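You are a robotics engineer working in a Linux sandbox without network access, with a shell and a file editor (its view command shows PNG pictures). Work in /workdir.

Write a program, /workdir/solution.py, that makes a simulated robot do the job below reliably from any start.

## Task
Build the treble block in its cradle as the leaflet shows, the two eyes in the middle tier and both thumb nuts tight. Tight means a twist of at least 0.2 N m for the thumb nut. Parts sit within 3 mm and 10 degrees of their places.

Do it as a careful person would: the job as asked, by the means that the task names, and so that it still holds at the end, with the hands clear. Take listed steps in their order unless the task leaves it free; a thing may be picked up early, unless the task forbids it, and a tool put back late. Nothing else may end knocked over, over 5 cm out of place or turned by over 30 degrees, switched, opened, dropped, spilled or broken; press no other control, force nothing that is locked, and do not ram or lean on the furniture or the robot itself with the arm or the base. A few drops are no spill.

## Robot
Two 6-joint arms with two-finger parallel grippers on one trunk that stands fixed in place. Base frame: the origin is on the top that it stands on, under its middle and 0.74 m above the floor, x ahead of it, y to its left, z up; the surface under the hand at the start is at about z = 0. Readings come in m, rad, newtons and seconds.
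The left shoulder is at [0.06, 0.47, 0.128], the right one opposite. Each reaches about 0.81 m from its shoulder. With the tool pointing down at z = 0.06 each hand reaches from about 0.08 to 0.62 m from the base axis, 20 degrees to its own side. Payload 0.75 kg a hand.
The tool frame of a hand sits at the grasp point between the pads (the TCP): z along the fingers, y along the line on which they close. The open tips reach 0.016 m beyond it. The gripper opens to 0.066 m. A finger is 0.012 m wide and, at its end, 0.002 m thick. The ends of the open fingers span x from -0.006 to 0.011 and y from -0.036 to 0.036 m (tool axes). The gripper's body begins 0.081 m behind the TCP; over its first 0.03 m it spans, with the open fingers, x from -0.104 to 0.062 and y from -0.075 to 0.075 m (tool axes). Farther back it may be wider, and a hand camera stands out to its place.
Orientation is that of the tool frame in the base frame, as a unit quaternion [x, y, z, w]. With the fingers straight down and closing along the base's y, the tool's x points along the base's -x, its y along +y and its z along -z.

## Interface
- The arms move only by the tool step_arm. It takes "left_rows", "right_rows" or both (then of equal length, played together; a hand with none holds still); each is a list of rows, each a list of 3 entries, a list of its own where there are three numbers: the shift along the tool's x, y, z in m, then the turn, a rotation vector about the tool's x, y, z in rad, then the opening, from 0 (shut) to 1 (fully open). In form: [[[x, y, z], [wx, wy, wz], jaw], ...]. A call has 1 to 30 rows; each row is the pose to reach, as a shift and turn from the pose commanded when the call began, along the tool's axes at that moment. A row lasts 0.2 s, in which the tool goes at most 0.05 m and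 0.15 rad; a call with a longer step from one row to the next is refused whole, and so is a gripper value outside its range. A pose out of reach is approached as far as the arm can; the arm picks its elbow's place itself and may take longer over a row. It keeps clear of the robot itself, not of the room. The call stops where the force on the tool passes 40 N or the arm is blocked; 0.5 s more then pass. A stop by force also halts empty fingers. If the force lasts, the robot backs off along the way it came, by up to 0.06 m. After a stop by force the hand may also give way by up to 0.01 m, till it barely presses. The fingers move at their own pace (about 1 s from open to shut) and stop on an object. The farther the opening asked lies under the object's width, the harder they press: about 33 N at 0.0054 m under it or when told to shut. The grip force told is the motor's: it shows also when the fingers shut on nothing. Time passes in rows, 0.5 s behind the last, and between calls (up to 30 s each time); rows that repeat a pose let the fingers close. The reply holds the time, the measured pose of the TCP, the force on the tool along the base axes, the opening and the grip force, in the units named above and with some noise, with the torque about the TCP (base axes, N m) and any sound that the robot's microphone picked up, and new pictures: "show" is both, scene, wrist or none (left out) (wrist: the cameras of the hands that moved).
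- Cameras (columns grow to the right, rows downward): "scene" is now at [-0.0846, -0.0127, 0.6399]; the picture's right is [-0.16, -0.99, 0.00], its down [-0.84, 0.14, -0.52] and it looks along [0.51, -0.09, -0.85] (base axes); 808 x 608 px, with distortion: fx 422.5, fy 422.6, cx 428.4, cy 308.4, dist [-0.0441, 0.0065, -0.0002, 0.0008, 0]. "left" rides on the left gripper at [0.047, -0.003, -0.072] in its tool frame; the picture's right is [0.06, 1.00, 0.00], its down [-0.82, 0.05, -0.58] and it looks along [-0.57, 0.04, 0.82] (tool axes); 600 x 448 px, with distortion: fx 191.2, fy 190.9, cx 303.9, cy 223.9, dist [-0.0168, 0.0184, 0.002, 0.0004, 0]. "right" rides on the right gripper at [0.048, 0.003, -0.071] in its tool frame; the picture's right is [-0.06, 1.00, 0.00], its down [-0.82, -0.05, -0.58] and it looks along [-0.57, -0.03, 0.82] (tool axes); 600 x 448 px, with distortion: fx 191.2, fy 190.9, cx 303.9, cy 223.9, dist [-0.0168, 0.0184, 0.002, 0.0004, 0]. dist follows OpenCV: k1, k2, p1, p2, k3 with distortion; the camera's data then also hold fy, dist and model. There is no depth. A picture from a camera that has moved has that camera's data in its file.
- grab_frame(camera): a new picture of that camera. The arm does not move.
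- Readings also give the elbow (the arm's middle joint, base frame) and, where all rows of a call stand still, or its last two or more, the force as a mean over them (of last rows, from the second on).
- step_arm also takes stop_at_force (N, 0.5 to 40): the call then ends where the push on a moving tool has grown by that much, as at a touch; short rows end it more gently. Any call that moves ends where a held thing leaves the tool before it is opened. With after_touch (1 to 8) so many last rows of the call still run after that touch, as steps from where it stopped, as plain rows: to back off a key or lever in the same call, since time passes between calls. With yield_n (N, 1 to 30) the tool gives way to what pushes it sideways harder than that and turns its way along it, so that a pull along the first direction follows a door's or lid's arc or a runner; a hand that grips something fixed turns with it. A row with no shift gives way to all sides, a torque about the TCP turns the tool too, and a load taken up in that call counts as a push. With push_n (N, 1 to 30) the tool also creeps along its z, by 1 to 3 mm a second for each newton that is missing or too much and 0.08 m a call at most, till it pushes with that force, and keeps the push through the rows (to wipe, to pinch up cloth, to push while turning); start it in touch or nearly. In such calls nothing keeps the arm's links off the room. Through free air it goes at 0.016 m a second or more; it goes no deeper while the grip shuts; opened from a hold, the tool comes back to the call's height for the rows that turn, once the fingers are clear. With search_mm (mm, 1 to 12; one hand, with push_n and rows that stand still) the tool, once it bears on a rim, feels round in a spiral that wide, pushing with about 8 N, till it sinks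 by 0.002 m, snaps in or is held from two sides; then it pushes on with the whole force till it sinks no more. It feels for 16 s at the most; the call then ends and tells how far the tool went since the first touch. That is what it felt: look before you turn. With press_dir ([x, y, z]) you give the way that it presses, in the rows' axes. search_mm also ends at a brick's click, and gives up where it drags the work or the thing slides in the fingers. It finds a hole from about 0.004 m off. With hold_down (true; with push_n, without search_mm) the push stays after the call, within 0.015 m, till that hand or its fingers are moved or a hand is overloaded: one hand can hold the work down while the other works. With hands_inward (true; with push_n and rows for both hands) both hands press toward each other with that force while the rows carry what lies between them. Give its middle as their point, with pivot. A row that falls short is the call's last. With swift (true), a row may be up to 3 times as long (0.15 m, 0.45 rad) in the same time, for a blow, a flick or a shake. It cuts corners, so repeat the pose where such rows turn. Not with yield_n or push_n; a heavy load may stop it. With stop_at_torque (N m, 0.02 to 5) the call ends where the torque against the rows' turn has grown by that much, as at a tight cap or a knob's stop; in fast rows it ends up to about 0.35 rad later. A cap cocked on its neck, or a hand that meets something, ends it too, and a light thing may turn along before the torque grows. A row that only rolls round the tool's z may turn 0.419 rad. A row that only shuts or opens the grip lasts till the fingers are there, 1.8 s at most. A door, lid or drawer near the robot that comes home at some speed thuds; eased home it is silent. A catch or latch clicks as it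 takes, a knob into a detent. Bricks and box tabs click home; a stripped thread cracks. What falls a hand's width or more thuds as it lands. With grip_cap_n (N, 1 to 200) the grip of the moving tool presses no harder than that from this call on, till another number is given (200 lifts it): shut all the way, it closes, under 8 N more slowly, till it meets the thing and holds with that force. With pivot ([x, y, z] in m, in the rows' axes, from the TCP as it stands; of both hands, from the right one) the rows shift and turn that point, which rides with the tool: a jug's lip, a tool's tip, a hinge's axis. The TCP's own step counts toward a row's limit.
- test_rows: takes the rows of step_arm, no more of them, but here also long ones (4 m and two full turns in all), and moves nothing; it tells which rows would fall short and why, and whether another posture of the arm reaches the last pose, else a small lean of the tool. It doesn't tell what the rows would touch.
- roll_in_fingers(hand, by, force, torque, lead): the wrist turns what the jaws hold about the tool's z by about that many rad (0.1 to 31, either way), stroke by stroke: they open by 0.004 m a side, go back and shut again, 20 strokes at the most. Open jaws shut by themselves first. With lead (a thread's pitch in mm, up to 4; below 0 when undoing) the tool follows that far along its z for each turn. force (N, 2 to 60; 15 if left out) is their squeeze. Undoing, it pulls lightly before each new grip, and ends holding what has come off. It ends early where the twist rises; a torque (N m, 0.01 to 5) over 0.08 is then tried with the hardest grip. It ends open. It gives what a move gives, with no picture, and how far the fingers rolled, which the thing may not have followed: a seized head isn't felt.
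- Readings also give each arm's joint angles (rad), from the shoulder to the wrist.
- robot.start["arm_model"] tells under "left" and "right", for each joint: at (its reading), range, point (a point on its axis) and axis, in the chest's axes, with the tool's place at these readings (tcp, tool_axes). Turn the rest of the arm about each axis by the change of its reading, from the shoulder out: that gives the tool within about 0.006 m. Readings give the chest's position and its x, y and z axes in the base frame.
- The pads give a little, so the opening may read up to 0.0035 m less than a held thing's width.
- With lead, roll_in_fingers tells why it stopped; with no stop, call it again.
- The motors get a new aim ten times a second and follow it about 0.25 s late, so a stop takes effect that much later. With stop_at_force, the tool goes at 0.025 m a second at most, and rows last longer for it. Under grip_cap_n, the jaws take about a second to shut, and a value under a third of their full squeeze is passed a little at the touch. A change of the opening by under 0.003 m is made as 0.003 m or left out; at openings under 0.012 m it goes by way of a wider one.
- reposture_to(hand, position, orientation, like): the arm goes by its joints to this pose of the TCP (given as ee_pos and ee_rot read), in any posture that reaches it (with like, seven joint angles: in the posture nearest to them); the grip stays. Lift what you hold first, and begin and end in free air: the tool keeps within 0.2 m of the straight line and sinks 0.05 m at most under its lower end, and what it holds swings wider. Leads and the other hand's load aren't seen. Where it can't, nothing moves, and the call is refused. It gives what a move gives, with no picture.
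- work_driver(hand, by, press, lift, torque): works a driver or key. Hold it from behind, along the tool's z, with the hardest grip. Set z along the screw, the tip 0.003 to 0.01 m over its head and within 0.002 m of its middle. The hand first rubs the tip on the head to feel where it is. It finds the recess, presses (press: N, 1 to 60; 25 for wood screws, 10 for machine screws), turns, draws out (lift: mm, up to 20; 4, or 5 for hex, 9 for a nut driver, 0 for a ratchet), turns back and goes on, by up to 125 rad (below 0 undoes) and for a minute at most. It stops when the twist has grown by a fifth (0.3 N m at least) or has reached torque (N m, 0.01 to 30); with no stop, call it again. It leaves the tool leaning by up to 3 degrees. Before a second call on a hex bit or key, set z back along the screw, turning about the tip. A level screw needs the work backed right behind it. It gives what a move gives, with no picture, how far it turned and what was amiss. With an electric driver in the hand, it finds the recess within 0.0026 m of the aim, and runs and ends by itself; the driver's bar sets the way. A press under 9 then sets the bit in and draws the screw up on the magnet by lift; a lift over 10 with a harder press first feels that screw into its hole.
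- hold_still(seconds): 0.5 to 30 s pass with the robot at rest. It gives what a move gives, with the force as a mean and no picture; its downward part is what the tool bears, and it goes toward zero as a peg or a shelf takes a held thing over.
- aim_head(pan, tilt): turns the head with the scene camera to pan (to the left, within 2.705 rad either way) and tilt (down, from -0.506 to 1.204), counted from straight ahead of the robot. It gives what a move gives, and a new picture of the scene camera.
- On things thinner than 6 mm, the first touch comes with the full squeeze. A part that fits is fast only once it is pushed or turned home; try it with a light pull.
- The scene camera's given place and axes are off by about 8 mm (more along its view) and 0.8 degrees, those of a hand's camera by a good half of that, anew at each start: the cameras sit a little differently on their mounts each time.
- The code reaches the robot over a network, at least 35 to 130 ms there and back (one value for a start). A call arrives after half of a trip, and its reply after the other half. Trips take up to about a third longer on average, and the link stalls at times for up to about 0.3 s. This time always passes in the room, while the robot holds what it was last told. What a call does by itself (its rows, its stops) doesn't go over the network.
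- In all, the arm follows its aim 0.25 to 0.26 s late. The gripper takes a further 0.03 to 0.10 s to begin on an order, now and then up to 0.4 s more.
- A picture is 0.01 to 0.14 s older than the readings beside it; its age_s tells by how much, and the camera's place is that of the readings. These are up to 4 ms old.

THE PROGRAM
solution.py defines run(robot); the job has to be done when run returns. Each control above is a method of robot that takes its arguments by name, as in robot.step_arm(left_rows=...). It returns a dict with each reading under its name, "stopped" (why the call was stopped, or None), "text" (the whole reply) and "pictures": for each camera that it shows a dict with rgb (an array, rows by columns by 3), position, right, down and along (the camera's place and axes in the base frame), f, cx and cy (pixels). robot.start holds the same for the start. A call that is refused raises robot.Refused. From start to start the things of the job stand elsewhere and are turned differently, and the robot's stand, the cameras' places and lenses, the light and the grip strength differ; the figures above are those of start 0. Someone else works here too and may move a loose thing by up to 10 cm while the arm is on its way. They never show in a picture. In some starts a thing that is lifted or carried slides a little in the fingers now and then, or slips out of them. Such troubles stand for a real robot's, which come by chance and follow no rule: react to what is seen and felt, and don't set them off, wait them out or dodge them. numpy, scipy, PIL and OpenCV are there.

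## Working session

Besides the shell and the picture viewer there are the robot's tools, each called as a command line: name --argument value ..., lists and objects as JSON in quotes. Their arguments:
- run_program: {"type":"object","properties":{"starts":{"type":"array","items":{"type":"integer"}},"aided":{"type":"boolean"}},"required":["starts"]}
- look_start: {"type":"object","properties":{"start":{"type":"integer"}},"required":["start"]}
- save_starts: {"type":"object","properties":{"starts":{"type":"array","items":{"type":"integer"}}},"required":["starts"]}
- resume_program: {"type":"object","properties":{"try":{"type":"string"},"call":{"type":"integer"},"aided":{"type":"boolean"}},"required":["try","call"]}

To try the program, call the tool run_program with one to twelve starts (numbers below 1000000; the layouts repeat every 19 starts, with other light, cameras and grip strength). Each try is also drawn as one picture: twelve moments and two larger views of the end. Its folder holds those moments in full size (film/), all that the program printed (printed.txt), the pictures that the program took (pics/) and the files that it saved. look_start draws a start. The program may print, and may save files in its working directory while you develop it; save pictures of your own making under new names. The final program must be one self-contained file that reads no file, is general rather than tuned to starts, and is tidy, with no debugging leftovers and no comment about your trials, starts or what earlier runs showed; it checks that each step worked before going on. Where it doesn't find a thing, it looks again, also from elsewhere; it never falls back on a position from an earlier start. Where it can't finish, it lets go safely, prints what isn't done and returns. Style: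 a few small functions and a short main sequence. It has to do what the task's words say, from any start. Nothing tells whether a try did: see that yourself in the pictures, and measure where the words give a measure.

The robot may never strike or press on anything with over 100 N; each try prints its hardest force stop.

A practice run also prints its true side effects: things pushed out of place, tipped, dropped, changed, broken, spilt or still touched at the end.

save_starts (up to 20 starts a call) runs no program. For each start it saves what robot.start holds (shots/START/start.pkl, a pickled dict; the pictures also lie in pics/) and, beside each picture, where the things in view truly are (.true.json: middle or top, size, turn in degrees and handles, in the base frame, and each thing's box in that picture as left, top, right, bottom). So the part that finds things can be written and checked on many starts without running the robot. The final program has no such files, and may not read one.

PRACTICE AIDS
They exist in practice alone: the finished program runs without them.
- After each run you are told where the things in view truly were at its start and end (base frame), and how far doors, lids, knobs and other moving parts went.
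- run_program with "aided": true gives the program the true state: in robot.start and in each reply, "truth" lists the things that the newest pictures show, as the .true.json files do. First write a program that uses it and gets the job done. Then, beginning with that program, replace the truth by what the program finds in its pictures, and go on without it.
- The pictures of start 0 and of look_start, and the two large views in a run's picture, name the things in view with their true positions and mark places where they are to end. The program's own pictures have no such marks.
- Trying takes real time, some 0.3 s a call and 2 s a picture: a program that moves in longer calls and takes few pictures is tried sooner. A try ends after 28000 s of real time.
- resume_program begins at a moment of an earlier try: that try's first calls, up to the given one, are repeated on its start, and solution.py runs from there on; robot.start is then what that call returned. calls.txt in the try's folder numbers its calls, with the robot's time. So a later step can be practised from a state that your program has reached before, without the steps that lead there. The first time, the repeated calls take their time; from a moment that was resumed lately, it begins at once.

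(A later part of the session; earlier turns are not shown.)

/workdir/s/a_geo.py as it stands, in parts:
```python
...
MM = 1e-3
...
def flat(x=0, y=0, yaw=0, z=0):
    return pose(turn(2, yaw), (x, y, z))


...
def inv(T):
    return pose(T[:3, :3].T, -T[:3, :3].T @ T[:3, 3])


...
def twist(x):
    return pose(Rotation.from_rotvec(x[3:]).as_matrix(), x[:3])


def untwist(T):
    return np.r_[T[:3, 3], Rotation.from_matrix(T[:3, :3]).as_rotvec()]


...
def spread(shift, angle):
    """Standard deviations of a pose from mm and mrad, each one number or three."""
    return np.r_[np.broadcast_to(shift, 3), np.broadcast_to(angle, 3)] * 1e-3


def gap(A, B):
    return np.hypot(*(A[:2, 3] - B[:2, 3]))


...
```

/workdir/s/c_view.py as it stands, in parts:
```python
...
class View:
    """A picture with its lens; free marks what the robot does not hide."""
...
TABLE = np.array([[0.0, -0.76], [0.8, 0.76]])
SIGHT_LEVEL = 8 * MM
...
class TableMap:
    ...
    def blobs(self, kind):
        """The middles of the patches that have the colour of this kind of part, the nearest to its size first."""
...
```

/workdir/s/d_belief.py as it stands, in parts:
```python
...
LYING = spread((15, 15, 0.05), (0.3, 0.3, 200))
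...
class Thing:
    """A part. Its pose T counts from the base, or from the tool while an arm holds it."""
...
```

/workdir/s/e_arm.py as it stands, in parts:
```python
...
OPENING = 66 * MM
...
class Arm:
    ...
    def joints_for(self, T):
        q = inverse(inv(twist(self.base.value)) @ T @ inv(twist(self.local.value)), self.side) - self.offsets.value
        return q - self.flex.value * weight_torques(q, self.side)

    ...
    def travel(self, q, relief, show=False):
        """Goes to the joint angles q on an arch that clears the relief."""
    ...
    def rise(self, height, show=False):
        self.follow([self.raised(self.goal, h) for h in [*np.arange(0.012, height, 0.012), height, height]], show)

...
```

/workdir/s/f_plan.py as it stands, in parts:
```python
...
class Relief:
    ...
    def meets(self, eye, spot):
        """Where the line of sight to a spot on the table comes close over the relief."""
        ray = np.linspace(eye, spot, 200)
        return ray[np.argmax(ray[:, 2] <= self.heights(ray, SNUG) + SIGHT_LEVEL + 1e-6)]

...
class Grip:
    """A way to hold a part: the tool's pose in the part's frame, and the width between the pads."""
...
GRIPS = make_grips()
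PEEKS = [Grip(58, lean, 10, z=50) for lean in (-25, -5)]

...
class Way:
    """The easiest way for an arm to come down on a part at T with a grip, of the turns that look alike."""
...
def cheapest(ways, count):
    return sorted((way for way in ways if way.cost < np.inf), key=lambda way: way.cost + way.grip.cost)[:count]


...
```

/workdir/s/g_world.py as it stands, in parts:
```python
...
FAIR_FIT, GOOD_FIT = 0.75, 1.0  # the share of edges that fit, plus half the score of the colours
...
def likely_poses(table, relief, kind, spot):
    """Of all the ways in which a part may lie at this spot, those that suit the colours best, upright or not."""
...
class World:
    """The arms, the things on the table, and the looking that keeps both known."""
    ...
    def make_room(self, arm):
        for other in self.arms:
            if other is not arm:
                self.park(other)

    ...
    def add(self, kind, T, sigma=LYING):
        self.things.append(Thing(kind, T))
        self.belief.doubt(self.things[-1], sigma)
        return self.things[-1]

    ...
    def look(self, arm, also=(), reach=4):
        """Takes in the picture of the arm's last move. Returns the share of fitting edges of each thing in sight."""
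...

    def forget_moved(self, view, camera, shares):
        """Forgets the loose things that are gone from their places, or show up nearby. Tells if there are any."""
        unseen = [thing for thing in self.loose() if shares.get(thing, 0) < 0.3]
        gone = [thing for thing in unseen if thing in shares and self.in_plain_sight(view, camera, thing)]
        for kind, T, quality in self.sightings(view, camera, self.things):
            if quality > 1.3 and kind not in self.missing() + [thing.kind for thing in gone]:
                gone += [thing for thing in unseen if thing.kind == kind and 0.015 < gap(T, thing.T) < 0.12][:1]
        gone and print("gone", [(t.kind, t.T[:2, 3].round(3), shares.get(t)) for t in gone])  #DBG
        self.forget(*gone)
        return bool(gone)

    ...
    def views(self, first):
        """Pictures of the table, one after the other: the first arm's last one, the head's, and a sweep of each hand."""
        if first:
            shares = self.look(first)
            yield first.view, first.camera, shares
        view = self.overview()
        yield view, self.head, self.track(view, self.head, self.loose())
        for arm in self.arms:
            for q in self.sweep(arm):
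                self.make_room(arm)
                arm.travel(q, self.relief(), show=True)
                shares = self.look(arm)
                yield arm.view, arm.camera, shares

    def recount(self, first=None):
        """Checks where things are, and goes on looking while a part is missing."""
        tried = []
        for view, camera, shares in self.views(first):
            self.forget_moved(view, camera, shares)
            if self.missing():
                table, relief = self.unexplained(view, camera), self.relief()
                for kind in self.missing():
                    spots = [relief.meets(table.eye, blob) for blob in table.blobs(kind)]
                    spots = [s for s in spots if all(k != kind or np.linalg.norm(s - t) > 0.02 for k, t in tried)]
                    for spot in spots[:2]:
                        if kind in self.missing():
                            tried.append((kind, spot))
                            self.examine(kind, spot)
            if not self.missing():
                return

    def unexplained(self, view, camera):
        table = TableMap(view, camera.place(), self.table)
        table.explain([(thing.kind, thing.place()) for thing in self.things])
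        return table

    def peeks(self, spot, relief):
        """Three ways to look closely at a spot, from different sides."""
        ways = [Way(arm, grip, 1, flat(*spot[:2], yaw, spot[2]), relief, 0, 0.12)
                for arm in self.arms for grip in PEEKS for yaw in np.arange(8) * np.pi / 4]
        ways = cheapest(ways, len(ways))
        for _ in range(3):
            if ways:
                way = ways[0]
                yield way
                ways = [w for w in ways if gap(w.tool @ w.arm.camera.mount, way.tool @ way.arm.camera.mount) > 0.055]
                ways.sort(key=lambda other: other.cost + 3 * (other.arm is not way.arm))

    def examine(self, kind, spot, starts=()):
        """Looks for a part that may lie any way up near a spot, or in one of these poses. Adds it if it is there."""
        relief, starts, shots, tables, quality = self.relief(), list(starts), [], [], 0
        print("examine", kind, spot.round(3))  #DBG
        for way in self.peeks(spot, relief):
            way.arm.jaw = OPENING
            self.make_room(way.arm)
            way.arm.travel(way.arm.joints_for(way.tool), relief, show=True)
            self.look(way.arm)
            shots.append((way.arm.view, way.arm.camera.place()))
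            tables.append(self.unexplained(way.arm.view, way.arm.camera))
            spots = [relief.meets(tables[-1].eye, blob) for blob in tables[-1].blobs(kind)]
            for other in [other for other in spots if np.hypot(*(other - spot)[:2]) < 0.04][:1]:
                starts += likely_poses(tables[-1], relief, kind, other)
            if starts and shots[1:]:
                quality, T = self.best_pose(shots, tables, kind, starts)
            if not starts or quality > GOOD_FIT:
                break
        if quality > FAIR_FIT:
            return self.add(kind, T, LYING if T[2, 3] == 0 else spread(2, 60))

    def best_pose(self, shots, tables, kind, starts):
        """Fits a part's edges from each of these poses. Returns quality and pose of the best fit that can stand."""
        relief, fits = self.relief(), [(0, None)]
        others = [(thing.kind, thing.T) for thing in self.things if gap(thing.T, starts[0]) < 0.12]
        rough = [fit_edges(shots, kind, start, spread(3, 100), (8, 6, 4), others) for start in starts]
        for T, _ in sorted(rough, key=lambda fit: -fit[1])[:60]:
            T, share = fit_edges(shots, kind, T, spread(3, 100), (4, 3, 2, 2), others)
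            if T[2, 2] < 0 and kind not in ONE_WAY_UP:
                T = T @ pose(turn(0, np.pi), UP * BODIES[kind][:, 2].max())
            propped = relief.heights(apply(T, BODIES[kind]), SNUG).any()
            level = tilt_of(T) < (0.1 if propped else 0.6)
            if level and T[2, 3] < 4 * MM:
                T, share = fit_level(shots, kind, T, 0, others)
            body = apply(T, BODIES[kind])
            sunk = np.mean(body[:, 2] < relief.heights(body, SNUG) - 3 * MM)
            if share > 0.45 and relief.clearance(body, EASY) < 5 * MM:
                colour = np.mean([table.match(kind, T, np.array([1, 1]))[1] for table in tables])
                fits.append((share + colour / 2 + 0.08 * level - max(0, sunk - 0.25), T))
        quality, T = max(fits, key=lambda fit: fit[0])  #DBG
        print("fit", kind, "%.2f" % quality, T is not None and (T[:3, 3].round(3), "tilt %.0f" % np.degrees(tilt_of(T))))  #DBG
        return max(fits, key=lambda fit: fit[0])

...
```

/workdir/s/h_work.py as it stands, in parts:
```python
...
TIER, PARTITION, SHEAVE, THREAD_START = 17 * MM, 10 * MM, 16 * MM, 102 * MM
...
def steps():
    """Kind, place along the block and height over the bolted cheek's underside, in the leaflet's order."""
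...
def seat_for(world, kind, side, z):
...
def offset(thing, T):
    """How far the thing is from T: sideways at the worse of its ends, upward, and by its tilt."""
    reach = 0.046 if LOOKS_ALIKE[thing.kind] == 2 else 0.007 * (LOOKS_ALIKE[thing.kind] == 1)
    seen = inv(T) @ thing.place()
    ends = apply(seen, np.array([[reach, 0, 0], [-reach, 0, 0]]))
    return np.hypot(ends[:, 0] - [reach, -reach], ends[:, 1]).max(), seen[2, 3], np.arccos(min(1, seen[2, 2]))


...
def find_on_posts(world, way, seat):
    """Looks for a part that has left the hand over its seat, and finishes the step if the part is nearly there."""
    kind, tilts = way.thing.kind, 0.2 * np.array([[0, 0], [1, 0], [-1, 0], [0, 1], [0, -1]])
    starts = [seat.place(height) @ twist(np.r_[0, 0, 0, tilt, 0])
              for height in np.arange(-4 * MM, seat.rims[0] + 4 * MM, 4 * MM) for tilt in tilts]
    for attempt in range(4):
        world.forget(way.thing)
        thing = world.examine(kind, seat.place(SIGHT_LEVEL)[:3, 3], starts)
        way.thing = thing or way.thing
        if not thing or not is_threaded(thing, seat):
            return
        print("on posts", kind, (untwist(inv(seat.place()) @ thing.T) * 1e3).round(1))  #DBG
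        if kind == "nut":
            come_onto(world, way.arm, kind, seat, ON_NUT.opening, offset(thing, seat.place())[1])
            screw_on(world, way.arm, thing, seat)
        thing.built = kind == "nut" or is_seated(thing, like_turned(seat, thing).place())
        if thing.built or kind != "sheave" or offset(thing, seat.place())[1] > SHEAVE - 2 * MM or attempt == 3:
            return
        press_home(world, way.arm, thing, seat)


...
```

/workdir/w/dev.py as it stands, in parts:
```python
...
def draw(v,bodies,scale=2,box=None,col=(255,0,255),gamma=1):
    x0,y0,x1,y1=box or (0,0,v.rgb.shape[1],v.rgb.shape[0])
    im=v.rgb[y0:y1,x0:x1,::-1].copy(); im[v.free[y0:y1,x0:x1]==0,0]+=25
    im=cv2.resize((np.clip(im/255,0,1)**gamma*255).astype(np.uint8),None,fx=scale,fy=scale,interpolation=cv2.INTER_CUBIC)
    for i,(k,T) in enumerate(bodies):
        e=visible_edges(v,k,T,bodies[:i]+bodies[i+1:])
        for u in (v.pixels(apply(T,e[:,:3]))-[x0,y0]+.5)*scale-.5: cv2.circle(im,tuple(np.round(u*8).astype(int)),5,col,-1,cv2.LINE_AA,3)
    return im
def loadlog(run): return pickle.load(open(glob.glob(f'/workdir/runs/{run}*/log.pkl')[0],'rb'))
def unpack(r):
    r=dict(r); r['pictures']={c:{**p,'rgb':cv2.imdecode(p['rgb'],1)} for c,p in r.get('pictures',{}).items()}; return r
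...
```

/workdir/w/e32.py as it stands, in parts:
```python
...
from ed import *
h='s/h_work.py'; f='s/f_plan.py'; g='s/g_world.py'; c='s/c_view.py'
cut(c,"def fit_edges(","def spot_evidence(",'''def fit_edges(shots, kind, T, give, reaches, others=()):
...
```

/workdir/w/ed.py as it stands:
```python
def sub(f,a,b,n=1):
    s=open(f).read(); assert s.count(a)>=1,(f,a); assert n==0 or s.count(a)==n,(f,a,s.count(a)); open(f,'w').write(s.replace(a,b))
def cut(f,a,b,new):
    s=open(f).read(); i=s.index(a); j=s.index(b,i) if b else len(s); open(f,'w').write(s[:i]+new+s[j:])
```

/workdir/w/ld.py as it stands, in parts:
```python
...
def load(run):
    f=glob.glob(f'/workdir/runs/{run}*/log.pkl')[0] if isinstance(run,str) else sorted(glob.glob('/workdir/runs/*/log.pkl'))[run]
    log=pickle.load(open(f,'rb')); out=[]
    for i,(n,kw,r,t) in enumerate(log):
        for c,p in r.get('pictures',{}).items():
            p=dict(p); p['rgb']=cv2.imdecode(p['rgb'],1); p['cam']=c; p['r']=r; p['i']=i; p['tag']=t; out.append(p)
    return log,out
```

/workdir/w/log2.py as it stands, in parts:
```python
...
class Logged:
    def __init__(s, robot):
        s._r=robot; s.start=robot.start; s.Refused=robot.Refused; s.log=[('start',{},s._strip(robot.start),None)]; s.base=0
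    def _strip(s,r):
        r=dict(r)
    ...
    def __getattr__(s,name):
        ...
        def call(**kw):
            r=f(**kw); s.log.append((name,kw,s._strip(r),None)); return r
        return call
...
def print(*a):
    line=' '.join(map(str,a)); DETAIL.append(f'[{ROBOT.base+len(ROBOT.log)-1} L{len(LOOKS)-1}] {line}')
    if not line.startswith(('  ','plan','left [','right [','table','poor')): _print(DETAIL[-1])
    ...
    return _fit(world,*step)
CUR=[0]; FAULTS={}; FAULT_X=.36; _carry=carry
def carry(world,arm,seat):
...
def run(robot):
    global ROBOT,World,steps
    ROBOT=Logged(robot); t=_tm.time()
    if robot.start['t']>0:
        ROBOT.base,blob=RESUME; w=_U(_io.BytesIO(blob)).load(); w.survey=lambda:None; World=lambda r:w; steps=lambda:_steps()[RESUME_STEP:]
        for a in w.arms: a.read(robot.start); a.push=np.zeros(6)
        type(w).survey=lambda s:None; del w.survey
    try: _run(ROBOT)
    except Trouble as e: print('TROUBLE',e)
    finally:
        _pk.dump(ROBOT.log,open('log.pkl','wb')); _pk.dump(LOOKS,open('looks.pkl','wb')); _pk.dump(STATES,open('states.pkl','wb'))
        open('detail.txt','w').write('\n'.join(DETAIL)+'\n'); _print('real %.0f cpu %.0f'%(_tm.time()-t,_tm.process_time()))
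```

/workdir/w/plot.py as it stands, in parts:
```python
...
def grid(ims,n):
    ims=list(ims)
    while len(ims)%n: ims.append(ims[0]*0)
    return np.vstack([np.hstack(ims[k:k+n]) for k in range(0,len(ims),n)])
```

View /workdir/w/a.png

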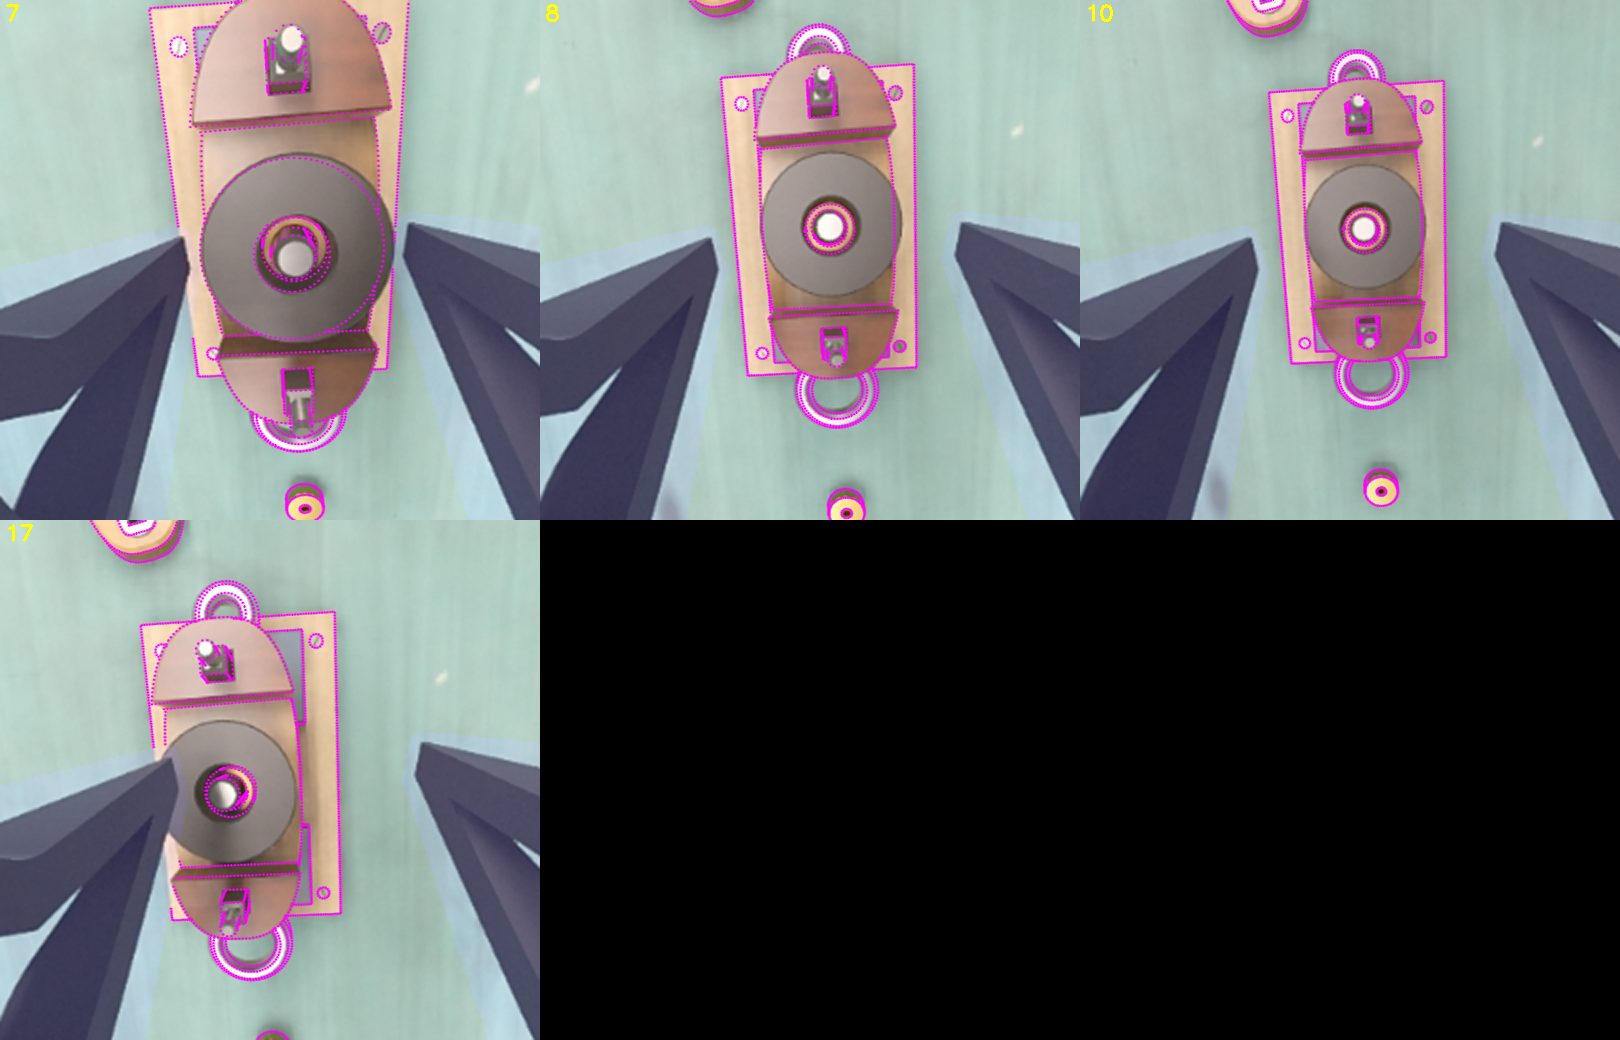

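```bash
cd /workdir; cat > /tmp/e1.py <<'E'
import sys; sys.path.insert(0,'w')
from ed import *
sub('s/f_plan.py',"PEEKS = [Grip(58, lean, 10, z=50) for lean in (-25, -5)]","PEEKS = [Grip(58, lean, 10, z=50) for lean in (-45, -25, -5, 15)]")
cut('s/g_world.py','    def peeks(self','    def best_pose','''    def peeks(self, spot, relief):
        """Up to three ways to look closely at a spot, from different sides."""
        ways = [Way(arm, grip, 1, flat(*spot[:2], yaw, spot[2]), relief, 0, 0.12)
                for arm in self.arms for grip in PEEKS for yaw in np.arange(12) * np.pi / 6]
        ways, chosen = cheapest(ways, len(ways)), []
        while ways and len(chosen) < 3:
            way = ways[0]
            chosen.append(way)
            ways = [w for w in ways if gap(w.tool @ w.arm.camera.mount, way.tool @ way.arm.camera.mount) > 0.055]
            ways.sort(key=lambda other: other.cost + other.grip.cost + 3 * (other.arm is not way.arm))
        return chosen

    def examine(self, kind, spot, starts=()):
        """Looks for a part that may lie any way up near a spot, or in one of these poses. Adds it if it is there."""
        relief, starts, shots, tables, quality = self.relief(), list(starts), [], [], 0
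        ways = self.peeks(spot, relief)
        print("examine", kind, spot.round(3), len(ways))  #DBG
        for way in ways:
            way.arm.jaw = OPENING
            self.go_and_look(way.arm, way.arm.joints_for(way.tool))
            shots.append((way.arm.view, way.arm.camera.place()))
            tables.append(self.unexplained(way.arm.view, way.arm.camera))
            spots = [relief.meets(tables[-1].eye, blob) for blob in tables[-1].blobs(kind)]
            for other in [other for other in spots if np.hypot(*(other - spot)[:2]) < 0.04][:1]:
                starts += likely_poses(tables[-1], relief, kind, other)
            if starts and len(shots) >= min(2, len(ways)):
                quality, T = self.best_pose(shots, tables, kind, starts)
            if not starts or quality > GOOD_FIT:
                break
        if quality > FAIR_FIT:
            return self.add(kind, T, LYING if T[2, 3] == 0 else spread(2, 60))

''')
sub('s/g_world.py','''                self.make_room(arm)
                arm.travel(q, self.relief(), show=True)
                shares = self.look(arm)
                yield''','''                shares = self.go_and_look(arm, q)
                yield''')
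sub('s/g_world.py','''    def forget_moved(self''','''    def go_and_look(self, arm, q):
        """Looks from these joint angles, or from wherever the arm is held up on its way there."""
        self.make_room(arm)
        try:
            arm.travel(q, self.relief(), show=True)
        except Stopped:
            arm.rise(0.03, show=True)
        return self.look(arm)

    def forget_moved(self''')
sub('s/g_world.py','''                    spots = [relief.meets(table.eye, blob) for blob in table.blobs(kind)]
                    spots = [s for s in spots if all(''','''                    spots = [relief.meets(table.eye, blob) for blob in table.blobs(kind)]
                    spots = [s for s in spots if np.hypot(s[0] - 0.06, abs(s[1]) - 0.47) > 0.112]
                    spots = [s for s in spots if all(''')
sub('w/log2.py',"            r=f(**kw); s.log","            if _tm.time()-s.t0>LIMIT: raise KeyError('dev time limit')\n            r=f(**kw); s.log")
sub('w/log2.py',"s.base=0\n","s.base=0; s.t0=_tm.time()\n")
sub('w/log2.py',"CUR=[0];","LIMIT=5400; CUR=[0];")
sub('w/log2.py',"    except Trouble as e: print('TROUBLE',e)","    except (Trouble,KeyError) as e: print('TROUBLE',repr(e))")
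E
python3 /tmp/e1.py; ./mk; cat w/dev.py | head -40
cat > w/t36.py <<'E'
"""offline on-posts fit: t36.py RUN STEPSNAP idx,idx"""
from dev import *
run=sys.argv[1]; log=loadlog(run); L=pickle.load(open(glob.glob(f'runs/{run}*/looks.pkl')[0],'rb'))
class Cam:
    arm=None
    def __init__(s,T): s.T=T
    def place(s): return s.T
ims=[]; step=steps()[int(sys.argv[2])]; kind=step[0]
for job in sys.argv[3:]:
    idx=list(map(int,job.split(',')))
    w=World.__new__(World); w.table=TABLE; w.leaflet=None
    w.things=[Thing(k,T) for k,T,s,h,b in L[idx[0]][3]]
    seat=seat_for(w,*step); spot=seat.place(SIGHT_LEVEL)[:3,3]; tilts=0.2 * np.array([[0, 0], [1, 0], [-1, 0], [0, 1], [0, -1]])
    starts = [seat.place(height) @ twist(np.r_[0, 0, 0, tilt, 0]) for height in np.arange(-4 * MM, seat.rims[0] + 4 * MM, 4 * MM) for tilt in tilts]
    relief=w.relief(); shots=[]; tables=[]; t0=time.time()
    for i in idx:
        n,side,cam,th,free,tool=L[i]; v=View(unpack(log[n][2])['pictures'][side]); v.free=cv2.imdecode(free,0)
        shots.append((v,cam)); tables.append(w.unexplained(v,Cam(cam)))
        spots=[relief.meets(tables[-1].eye,b) for b in tables[-1].blobs(kind)]
        near=[s for s in spots if np.hypot(*(s-spot)[:2])<.04]; print(' blobs',len(spots),np.round(near,3).tolist())
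        if near: starts+=likely_poses(tables[-1],relief,kind,near[0])
    t1=time.time(); q,T=w.best_pose(shots,tables,kind,starts) if starts else (0,None); print(' time %.1f %.1f'%(t1-t0,time.time()-t1), T is not None and (untwist(inv(seat.place())@T)*1e3).round(1))
    for v,cam in shots: ims.append(draw(v,[(kind,inv(cam)@T)] if T is not None else [],1.5,(150,40,450,340),gamma=.7))
cv2.imwrite('w/a.png',grid(ims,min(4,len(ims))))
E
python3 w/t36.py 030 14 8 8,17 8,21 10,16
```

```text
import sys,glob,pickle,json,time; sys.path.insert(0,'/workdir/w')
from plot import *
def _src(upto='z'): return ''.join(open(f).read() for f in sorted(glob.glob('/workdir/s/[a-z]_*.py')) if f.split('/')[-1][0]<=upto)
exec(compile(_src(),'src','exec')); open('/workdir/w/src','w').write(_src())
np.set_printoptions(precision=3, suppress=True, linewidth=170)
NAME={'block partition':'partition','block sheave':'sheave','sheave bush':'bush','large eye spacer':'large eye','small eye spacer':'small eye','thumb nut':'nut'}
OFF={'wooden spacer':3,'large eye':22.7,'small eye':15.7}
def truth(tr): return [(NAME.get(t['name'],t['name']),flat(*t['centre'][:2],np.radians(t['yaw']),t['foot_top_z'][0])@flat(-OFF.get(NAME.get(t['name'],t['name']),0)*MM)) for t in tr]
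def draw(v,bodies,scale=2,box=None,col=(255,0,255),gamma=1):
    x0,y0,x1,y1=box or (0,0,v.rgb.shape[1],v.rgb.shape[0])
    im=v.rgb[y0:y1,x0:x1,::-1].copy(); im[v.free[y0:y1,x0:x1]==0,0]+=25
    im=cv2.resize((np.clip(im/255,0,1)**gamma*255).astype(np.uint8),None,fx=scale,fy=scale,interpolation=cv2.INTER_CUBIC)
    for i,(k,T) in enumerate(bodies):
        e=visible_edges(v,k,T,bodies[:i]+bodies[i+1:])
        for u in (v.pixels(apply(T,e[:,:3]))-[x0,y0]+.5)*scale-.5: cv2.circle(im,tuple(np.round(u*8).astype(int)),5,col,-1,cv2.LINE_AA,3)
    return im
def loadlog(run): return pickle.load(open(glob.glob(f'/workdir/runs/{run}*/log.pkl')[0],'rb'))
def unpack(r):
    r=dict(r); r['pictures']={c:{**p,'rgb':cv2.imdecode(p['rgb'],1)} for c,p in r.get('pictures',{}).items()}; return r
class Replay:
    class Refused(Exception): pass
    def __init__(s,run): s.log=loadlog(run); s.start=unpack(s.log[0][2]); s.i=0
    def __getattr__(s,name):
        def call(**kw):
            want=kw.get('show','none')!='none'
            s.i+=1
            if s.i>=len(s.log): raise StopIteration
            while name=='step_arm' and want and not s.log[s.i][2]['pictures'] and len(s.log[s.i][1].get('left_rows',s.log[s.i][1].get('right_rows',[])))==30: s.i+=1
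            assert s.log[s.i][0]==name,(s.i,name,s.log[s.i][0])
            return unpack(s.log[s.i][2])
        return call
 blobs 2 [[0.393, -0.018, 0.115]]
fit sheave 1.08 (array([ 0.388, -0.015,  0.092]), 'tilt 4')
 time 0.3 1.7 [  1.   -0.4  13.9  52.2 -55.9  -4.5]
 blobs 2 [[0.393, -0.018, 0.115]]
 blobs 2 [[0.377, -0.039, 0.085]]
fit sheave 1.14 (array([ 0.388, -0.015,  0.092]), 'tilt 5')
 time 0.6 3.9 [  1.5  -0.5  13.8  38.6 -83.1 -10. ]
 blobs 2 [[0.393, -0.018, 0.115]]
 blobs 2 [[0.373, -0.035, 0.086], [0.411, -0.027, 0.086]]
fit sheave 1.10 (array([ 0.389, -0.015,  0.092]), 'tilt 2')
 time 0.6 4.5 [    0.8    -1.1    13.2    46.5   -21.6 -3071.2]
 blobs 1 []
 blobs 1 [[0.413, 0.001, 0.085]]
fit sheave 1.06 (array([ 0.389, -0.016,  0.091]), 'tilt 2')
 time 0.5 3.6 [  0.4  -1.4  12.6 -33.3  14.1   0.4]
```

```bash
cd /workdir; cat > /tmp/e1.py <<'E'
import sys; sys.path.insert(0,'w')
from ed import *
sub('s/h_work.py','''        if thing.built or kind != "sheave" or offset(thing, seat.place())[1] > SHEAVE - 2 * MM or attempt == 3:
            return
''','''        aside, high, _ = offset(thing, seat.place())
        if thing.built or kind != "sheave" or attempt == 3 or high > SHEAVE - MM and (aside > 2 * MM or attempt):
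            return
''')
E
python3 /tmp/e1.py; X='LIMIT=600' ./mk from 029_start41 14
```

```text
029_start41 call 313
```

resume_program --try "029_start41" --call 313 --aided true

```text
start 41: the program ran to its end; ended at 1379 s after 71 calls; force stops 0; side effects: block sheave is still touched; picture: runs/031_start41/film.png
truly, at the start (base frame, m): bolted cheek middle [0.55, 0.389, 0.054], turned -78.0 degrees; wooden spacer middle [0.151, -0.149, 0.009], turned 14.0 degrees; wooden spacer middle [0.317, -0.021, 0.009], turned -26.0 degrees; sheave bush middle [0.383, -0.305, 0.008], turned 72.0 degrees; block sheave middle [0.294, -0.322, 0.008], turned 13.0 degrees; block partition middle [0.509, 0.075, 0.005], turned -152.0 degrees; large eye spacer middle [0.459, 0.197, 0.009], turned 10.0 degrees; small eye spacer middle [0.236, 0.094, 0.009], turned -155.0 degrees; sheave bush middle [0.512, -0.23, 0.008], turned -2.0 degrees; block sheave middle [0.272, -0.454, 0.008], turned -135.0 degrees; block partition middle [0.49, -0.104, 0.005], turned -121.0 degrees; wooden spacer middle [0.157, 0.223, 0.009], turned 127.0 degrees; wooden spacer middle [0.135, 0.34, 0.009], turned 35.0 degrees; sheave bush middle [0.258, -0.03, 0.008], turned 26.0 degrees; block sheave middle [0.501, -0.381, 0.008], turned -63.0 degrees; strapped cheek middle [0.331, 0.17, 0.007], turned -79.0 degrees
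truly, at the end (base frame, m): bolted cheek middle [0.39, -0.02, 0.066], turned -90.0 degrees; wooden spacer middle [0.39, -0.068, 0.032], turned -90.0 degrees; wooden spacer middle [0.39, 0.03, 0.086], turned 91.0 degrees; block sheave middle [0.39, -0.019, 0.032], turned -106.0 degrees; block partition middle [0.39, -0.02, 0.073], turned 90.0 degrees; large eye spacer middle [0.39, -0.088, 0.059], turned -90.0 degrees; small eye spacer middle [0.389, 0.042, 0.059], turned 91.0 degrees; sheave bush middle [0.39, -0.02, 0.086], turned -40.0 degrees; block sheave middle [0.39, -0.019, 0.059], turned 135.0 degrees; block partition middle [0.39, -0.019, 0.046], turned -90.0 degrees; wooden spacer middle [0.389, 0.03, 0.032], turned 90.0 degrees; wooden spacer middle [0.389, -0.069, 0.086], turned -90.0 degrees; block sheave middle [0.39, -0.019, 0.093], turned -138.0 degrees; strapped cheek middle [0.331, 0.17, 0.007], turned -79.0 degrees; thumb nut middle [0.199, -0.224, 0.007], turned 178.0 degrees; thumb nut middle [0.395, -0.213, 0.007], turned -170.0 degrees
[329 L8] Trying again, as the sheave does not lie in its place
[331 L8] examine sheave [ 0.388 -0.016  0.086] 3
[335 L10] fit sheave 1.15 (array([ 0.388, -0.015,  0.09 ]), 'tilt 1')
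[335 L10] on posts sheave [ 0.6 -0.6 11.1 -7.4 -8.4  7.4]
[340 L10] pressed 11.1 [-0.     0.004 -0.006] [-13.2 -14.6   4.7]
[341 L10] examine sheave [ 0.388 -0.016  0.086] 3
[345 L12] fit sheave 1.08 (array([ 0.388, -0.016,  0.087]), 'tilt 5')
[345 L12] on posts sheave [   -0.4    -0.4     8.9   -78.9    49.8 -1571.9]
[350 L12] pressed 8.9 [-0.     0.004 -0.004] [-13.2 -14.6   6. ]
[351 L12] examine sheave [ 0.388 -0.016  0.086] 3
[355 L14] fit sheave 1.05 (array([ 0.388, -0.017,  0.088]), 'tilt 7')
[355 L14] on posts sheave [ -0.8  -0.2   9.2 -15.7 127.9   0.9]
[360 L14] pressed 9.2 [ 0.     0.004 -0.004] [-12.8 -13.5   5.5]
[361 L14] examine sheave [ 0.388 -0.016  0.086] 3
[365 L16] fit sheave 1.09 (array([ 0.389, -0.016,  0.087]), 'tilt 5')
[365 L16] on posts sheave [ -0.3  -0.7   8.1 -62.7  70.   -1.3]
[375 L19] Trying again, as the sheave does not lie in its place
[377 L19] examine sheave [ 0.388 -0.016  0.086] 3
[380 L21] fit sheave 1.15 (array([ 0.389, -0.015,  0.086]), 'tilt 0')
[380 L21] on posts sheave [  0.7  -0.4   8.    0.    2.3 827.7]
[384 L21] TROUBLE KeyError('dev time limit')
real 615 cpu 32
```

```bash
cd /workdir; cut -c1-200 runs/031*/detail.txt
```

```text
[313 L-1]   STEP 14 sheave
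[313 L-1] plan sheave 1.0 right direct w 52 lean -15 drop 0 take 0.3 put 0.6 [ 0.5  -0.38]
[315 L0]   pick [-0.3  1.   0.1] share 0.99
[316 L1]   pick [0.3 1.  1. ] share 0.87
[317 L1]   width 49.3 of 51.7 29.5
[320 L4]   line 34 [ 1.5 -1.4 -4.7 -7.7 -7.3  0.6] 0.82
[321 L5]   line 34 [ 0.5 -0.7 -2.6 -4.4 -4.6  1.9] 0.83
[322 L5]   lower 20 [-0.3  1.4  3.2  7.2  1.5 -4.3] [3.8 5.  6.4]
[323 L5]   bear [-0.4  1.1 -2.   2.2 -1.6  5.1] [-5.2 -5.7  0.2]
[324 L6]   line 20 [-1.3  1.5  3.1 13.   3.7  0.2] 0.85
[325 L7]   line 20 [ 0.   0.7  1.5  6.6  2.6 -2.2] 0.84
[326 L7]   lower 6 [-0.2  1.2  7.1  5.   7.   0. ] [ 0.9 -0.7  8.8]
[327 L7]   bear [-0.3  1.2  5.6  5.6  9.9  1.2] [ 7.4  9.4 17.8]
[329 L8]   put [ 0.3  0.1  8.1  2.4 -3.4  0.1] share 0.65
[329 L8] Trying again, as the sheave does not lie in its place
[331 L8] examine sheave [ 0.388 -0.016  0.086] 3
[335 L10] fit sheave 1.15 (array([ 0.388, -0.015,  0.09 ]), 'tilt 1')
[335 L10] on posts sheave [ 0.6 -0.6 11.1 -7.4 -8.4  7.4]
[340 L10] pressed 11.1 [-0.     0.004 -0.006] [-13.2 -14.6   4.7]
[341 L10] examine sheave [ 0.388 -0.016  0.086] 3
[345 L12] fit sheave 1.08 (array([ 0.388, -0.016,  0.087]), 'tilt 5')
[345 L12] on posts sheave [   -0.4    -0.4     8.9   -78.9    49.8 -1571.9]
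[350 L12] pressed 8.9 [-0.     0.004 -0.004] [-13.2 -14.6   6. ]
[351 L12] examine sheave [ 0.388 -0.016  0.086] 3
[355 L14] fit sheave 1.05 (array([ 0.388, -0.017,  0.088]), 'tilt 7')
[355 L14] on posts sheave [ -0.8  -0.2   9.2 -15.7 127.9   0.9]
[360 L14] pressed 9.2 [ 0.     0.004 -0.004] [-12.8 -13.5   5.5]
[361 L14] examine sheave [ 0.388 -0.016  0.086] 3
[365 L16] fit sheave 1.09 (array([ 0.389, -0.016,  0.087]), 'tilt 5')
[365 L16] on posts sheave [ -0.3  -0.7   8.1 -62.7  70.   -1.3]
[365 L16] plan sheave 4.3 right direct w 52 lean 15 drop 0 take 0.3 put 3.3 [ 0.39 -0.02]
[368 L17]   pick [-0.7 -1.3 -0.7] share 0.91
[369 L18]   pick [ 0.6 -0.4  0.2] share 0.82
[370 L18]   width 49.5 of 51.7 28.7
[371 L18]   lower 0 [ -0.4  -0.3   8.5 -12.4  -3.2   5.6] [11.7 16.6  4.7]
[372 L18]   bear [ 0.2 -0.6  8.1 -9.6 -8.7  6. ] [-2.4 -1.6 10.9]
[373 L18]   bear [ 0.3 -0.7  7.9 -9.7 -8.8  6. ] [-6.6 -8.4 11.1]
[375 L19]   put [-0. -0.  0. -0. -0.  0.] share 0.15
[375 L19] Trying again, as the sheave does not lie in its place
[377 L19] examine sheave [ 0.388 -0.016  0.086] 3
[380 L21] fit sheave 1.15 (array([ 0.389, -0.015,  0.086]), 'tilt 0')
[380 L21] on posts sheave [  0.7  -0.4   8.    0.    2.3 827.7]
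[384 L21] TROUBLE KeyError('dev time limit')
```

```bash
cd /workdir; sed -n 197,334p runs/029_start41/detail.txt | cut -c1-150 | tail -60; cat w/tr.py; python3 w/tr.py 031 0 71 70 sheave | head -50;  python3 w/tr.py 031 0 71 70 bush | head -50
```

```text
[406 L155]   bear [-0.8 -0.8  5.5  0.7  6.9 -4.7] [-2.9  8.7 15.7]
[408 L156]   put [ -0.6  -0.4   3.8 -11.7   4.8  -0.3] share 0.87
[408 L156] not seated sheave [ -0.6  -0.4   3.8 -11.7   4.8  -0.3] share 0.87
[411 L157]   put [-0.5 -0.1  3.8 -9.8  4.4 -0.2] share 0.80
[411 L157] not seated sheave [-0.5 -0.1  3.8 -9.8  4.4 -0.2] share 0.80
[414 L158]   put [ -0.5  -0.2   3.8 -13.6   4.   -0.3] share 0.81
[414 L158] not seated sheave [ -0.5  -0.2   3.8 -13.6   4.   -0.3] share 0.81
[416 L158] Trying again, as the sheave does not lie in its place
[418 L159] fit sheave 1.07 (array([ 0.389, -0.017,  0.084]), 'tilt 3')
[418 L159] on posts sheave [-1.5 -0.3  5.5 -7.  58.1 -2.7]
[418 L160] plan sheave 5.3 right direct w 52 lean 25 drop 0 take 0.2 put 3.2 [ 0.39 -0.02]
[423 L161]   pick [ 0.3 -0.   0.6] share 0.91
[424 L162]   pick [ 0.1 -0.2 -1.5] share 0.70
[425 L162]   width 50.0 of 51.7 28.9
[426 L162]   lower 0 [-0.  -0.3  5.2 -2.4 -6.   0.5] [-13.7 -19.7   2.4]
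[427 L162]   bear [ 0.1 -0.4  5.3 -3.3 -5.3  1.1] [-4.7 -6.8 11.6]
[428 L163] wiggle sheave 0 5.3 [  0.9  -0.4   4.6 -10.3 -15.    3.9] [ 1.  -0.3 15.4]
[429 L164] wiggle sheave 0 4.6 [ 1.3 -0.5  3.8 -7.2 -7.3  2.7] [-5.4 -9.4  8.4]
[430 L164]   bear [ 1.4 -0.4  3.8 -7.9 -7.   4.7] [-5.7 -9.1 11.4]
[432 L165]   put [ 1.  -0.3  3.7 -8.7  0.1  0.2] share 0.84
[432 L165] not seated sheave [ 1.  -0.3  3.7 -8.7  0.1  0.2] share 0.84
[435 L166]   put [ 0.9 -0.3  3.8 -6.3 -0.5  0.1] share 0.87
[435 L166] not seated sheave [ 0.9 -0.3  3.8 -6.3 -0.5  0.1] share 0.87
[438 L167]   put [ 0.8 -0.2  3.9 -6.8  0.6  0. ] share 0.86
[438 L167] not seated sheave [ 0.8 -0.2  3.9 -6.8  0.6  0. ] share 0.86
[440 L167] Trying again, as the sheave does not lie in its place
[442 L168] fit sheave 1.06 (array([ 0.389, -0.015,  0.083]), 'tilt 1')
[442 L168] on posts sheave [ 0.3  0.   4.1 -4.7  4.4 -0.1]
[442 L169] plan sheave 5.3 left direct w 52 lean 25 drop 0 take 0.2 put 3.2 [ 0.39 -0.02]
[447 L170]   pick [ 0.7  0.3 -1. ] share 0.76
[448 L171]   pick [-0.   0.   0.7] share 0.67
[449 L171]   width 49.5 of 51.7 29.0
[450 L171]   lower 0 [-0.4 -0.4  3.8 -0.8  5.1  2.9] [-11.3  15.7   1.2]
[451 L171]   bear [-0.8 -0.4  3.8 -3.1  4.5  3.4] [-11.2  17.3   4.4]
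[452 L171]   bear [-1.  -0.4  3.8 -3.2  4.8  3.3] [-4.1  6.7 12.1]
[453 L172] wiggle sheave 0 3.8 [-1.8 -1.   2.9  3.1  7.5 -2.3] [-2.1  1.7 13.2]
[455 L173]   put [-1.2 -0.4  3.2  5.9  8.8 -0.1] share 0.84
[455 L173] not seated sheave [-1.2 -0.4  3.2  5.9  8.8 -0.1] share 0.84
[458 L174]   put [-1.2 -0.4  3.3  5.6  9.1  0.1] share 0.78
[458 L174] not seated sheave [-1.2 -0.4  3.3  5.6  9.1  0.1] share 0.78
[461 L175]   put [-1.3 -0.3  3.2  5.1  8.8  0. ] share 0.80
[461 L175] not seated sheave [-1.3 -0.3  3.2  5.1  8.8  0. ] share 0.80
[463 L175] Trying again, as the sheave does not lie in its place
[465 L176] fit sheave 1.05 (array([ 0.39 , -0.017,  0.082]), 'tilt 1')
[465 L176] on posts sheave [-0.7 -0.2  3.4  8.9  7.8  2.7]
[465 L177] plan sheave 5.8 right direct w 52 lean -15 drop 0 take 2.1 put 3.6 [ 0.39 -0.02]
[470 L178]   pick [0.1 1.1 0.2] share 0.93
[471 L179]   pick [-0.2 -0.1  0.7] share 0.86
[472 L179]   width 49.7 of 51.7 28.7
[473 L179]   lower 0 [-0.  -0.3  3.4 -1.7 -2.8  3.5] [16.  19.1  1.9]
[474 L179]   bear [ 0.1 -0.6  3.4 -3.5 -4.   4.9] [ -8.6 -11.8   4.1]
[475 L179]   bear [ 0.2 -0.6  3.3 -3.  -4.2  3. ] [-2.8 -5.9  9.2]
[476 L179]   bear [ 0.3 -0.8  3.3 -3.1 -8.1  0.6] [-10.7 -14.6   6.2]
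[477 L179]   bear [ 0.3 -0.8  3.3 -3.  -7.9  0.7] [-2.  -5.2 14.5]
[479 L180]   put [ 0.4 -0.1  3.4  0.1 -5.5  0.1] share 0.85
[479 L180] not seated sheave [ 0.4 -0.1  3.4  0.1 -5.5  0.1] share 0.85
[482 L181]   put [  0.5  -0.    3.3  -0.8 -13.7  -0.1] share 0.83
[482 L181] not seated sheave [  0.5  -0.    3.3  -0.8 -13.7  -0.1] share 0.83
[485 L182]   put [ -0.2  -0.5   1.9  11.9 -15.1   0.2] share 0.83
[486 L182]   STEP 15 strapped cheek
"""tr.py RUN a b name... : truth of things near the cradle between calls a and b"""
from dev import *
log=loadlog(sys.argv[1]); a,b=int(sys.argv[2]),int(sys.argv[3])
for i,(n,kw,r,_) in enumerate(log):
    if a<=i<=b and r.get('truth') and r['pictures']:
        print(i,*[f"{t['name'][-10:]} {np.round(np.array(t['centre'])*1e3,1)} z{np.round(np.array(t['foot_top_z'])*1e3,1)} y{t['yaw']:.0f} |" for t in r['truth'] if any(k in t['name'] for k in sys.argv[5:]) and t['foot_top_z'][1]>float(sys.argv[4])*1e-3])
2 heave bush [389. -20.  86.] z[78. 94.] y-32 |
3 heave bush [389. -20.  86.] z[78. 94.] y-32 |
5 heave bush [389. -20.  86.] z[78. 94.] y-32 |
6 heave bush [389. -20.  86.] z[78. 94.] y-32 | ock sheave [333. -41. 150.] z[141. 158.] y-137 |
7 heave bush [389. -20.  86.] z[78. 94.] y-32 | ock sheave [388. -22. 115.] z[107. 123.] y-137 |
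8 heave bush [389. -20.  86.] z[78. 94.] y-32 | ock sheave [388. -21. 117.] z[109. 125.] y-137 |
11 heave bush [389. -20.  86.] z[78. 94.] y-32 | ock sheave [390. -19. 109.] z[100. 117.] y-137 |
12 heave bush [389. -20.  86.] z[78. 94.] y-32 | ock sheave [389. -20. 107.] z[ 99. 115.] y-137 |
16 heave bush [390. -19.  86.] z[78. 94.] y-32 | ock sheave [390. -19.  97.] z[ 89. 106.] y-137 |
18 heave bush [390. -19.  86.] z[78. 94.] y-32 | ock sheave [390. -19.  97.] z[ 89. 106.] y-137 |
20 heave bush [390. -19.  86.] z[78. 94.] y-32 | ock sheave [390. -19.  97.] z[ 89. 106.] y-137 |
22 heave bush [390. -19.  86.] z[78. 94.] y-32 | ock sheave [390. -19.  97.] z[ 89. 106.] y-137 |
30 heave bush [390. -20.  86.] z[78. 94.] y-31 | ock sheave [390. -19.  95.] z[ 82. 108.] y-132 |
32 heave bush [390. -20.  86.] z[78. 94.] y-31 | ock sheave [390. -19.  95.] z[ 82. 108.] y-132 |
40 heave bush [390. -20.  86.] z[78. 94.] y-39 | ock sheave [389. -19.  95.] z[ 82. 108.] y-139 |
42 heave bush [390. -20.  86.] z[78. 94.] y-39 | ock sheave [389. -19.  95.] z[ 82. 108.] y-139 |
50 heave bush [390. -20.  86.] z[78. 94.] y-39 | ock sheave [390. -19.  95.] z[ 82. 107.] y-139 |
52 heave bush [390. -20.  86.] z[78. 94.] y-39 | ock sheave [390. -19.  95.] z[ 82. 107.] y-139 |
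55 heave bush [390. -20.  86.] z[78. 94.] y-39 | ock sheave [390. -19.  95.] z[ 82. 107.] y-139 |
56 heave bush [390. -20.  86.] z[78. 94.] y-39 | ock sheave [390. -19.  95.] z[ 82. 107.] y-139 |
62 heave bush [390. -19.  86.] z[78. 94.] y-37 | ock sheave [390. -19.  94.] z[ 86. 102.] y-136 |
64 heave bush [390. -19.  86.] z[78. 94.] y-37 | ock sheave [390. -19.  94.] z[ 86. 102.] y-136 |
65 heave bush [390. -19.  86.] z[78. 94.] y-37 | ock sheave [390. -19.  94.] z[ 86. 102.] y-136 |
67 heave bush [390. -19.  86.] z[78. 94.] y-37 | ock sheave [390. -19.  94.] z[ 86. 102.] y-136 |
2 heave bush [389. -20.  86.] z[78. 94.] y-32 |
3 heave bush [389. -20.  86.] z[78. 94.] y-32 |
5 heave bush [389. -20.  86.] z[78. 94.] y-32 |
6 heave bush [389. -20.  86.] z[78. 94.] y-32 |
7 heave bush [389. -20.  86.] z[78. 94.] y-32 |
8 heave bush [389. -20.  86.] z[78. 94.] y-32 |
11 heave bush [389. -20.  86.] z[78. 94.] y-32 |
12 heave bush [389. -20.  86.] z[78. 94.] y-32 |
16 heave bush [390. -19.  86.] z[78. 94.] y-32 |
18 heave bush [390. -19.  86.] z[78. 94.] y-32 |
20 heave bush [390. -19.  86.] z[78. 94.] y-32 |
22 heave bush [390. -19.  86.] z[78. 94.] y-32 |
30 heave bush [390. -20.  86.] z[78. 94.] y-31 |
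32 heave bush [390. -20.  86.] z[78. 94.] y-31 |
40 heave bush [390. -20.  86.] z[78. 94.] y-39 |
42 heave bush [390. -20.  86.] z[78. 94.] y-39 |
50 heave bush [390. -20.  86.] z[78. 94.] y-39 |
52 heave bush [390. -20.  86.] z[78. 94.] y-39 |
55 heave bush [390. -20.  86.] z[78. 94.] y-39 |
56 heave bush [390. -20.  86.] z[78. 94.] y-39 |
62 heave bush [390. -19.  86.] z[78. 94.] y-37 |
64 heave bush [390. -19.  86.] z[78. 94.] y-37 |
65 heave bush [390. -19.  86.] z[78. 94.] y-37 |
67 heave bush [390. -19.  86.] z[78. 94.] y-37 |
```

```bash
cd /workdir; cat w/jt.py; python3 w/jt.py 031 right 22 40
```

```text
"""jt.py RUN side a b: read joints, reading-command, torques (command replayed through a resumed run's parent: give PARENT as 5th arg)"""
from dev import *
run,side,a,b=sys.argv[1],sys.argv[2],int(sys.argv[3]),int(sys.argv[4]); log=loadlog(run); sg=np.array([-1,1,1,-1,1,-1]) if side=='left' else 1
if len(sys.argv)>5: log=loadlog(sys.argv[5])[:1+min(n for n,_ in pickle.load(open(glob.glob(f"runs/{run}*/states.pkl")[0],"rb")).values())]+log[1:]
for n,(name,kw,r,_) in enumerate(log[:b+1]):
    if name=='reposture_to' and kw['hand']==side: C=pose(Rotation.from_quat(kw['orientation']).as_matrix(),kw['position'])
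    if side+'_rows' in kw: m=kw[side+'_rows'][-1]; C=C@twist(np.r_[m[0],m[1]])
    if n>=a:
        q=np.delete(r[side+'_joint angles'],2)*sg; T,ax,at=chain(q,side); qc=inverse(C,side)
        F=np.array(r[side+'_contact_force']); M=np.array(r[side+'_wrist_torque']); tau=(ax*(M+np.cross(T[:3,3]-at,F))).sum(1)
        f=lambda v,k='%5.0f':''.join(k%x for x in v)
        print(n,'q',f(q*1e3,'%6.0f'),'| q-qc',f((q-qc)*1e3),'| tau',f(tau,'%5.1f'))Traceback (most recent call last):
  File "/workdir/w/jt.py", line 7, in <module>
    if side+'_rows' in kw: m=kw[side+'_rows'][-1]; C=C@twist(np.r_[m[0],m[1]])
                                                     ^
NameError: name 'C' is not defined
```

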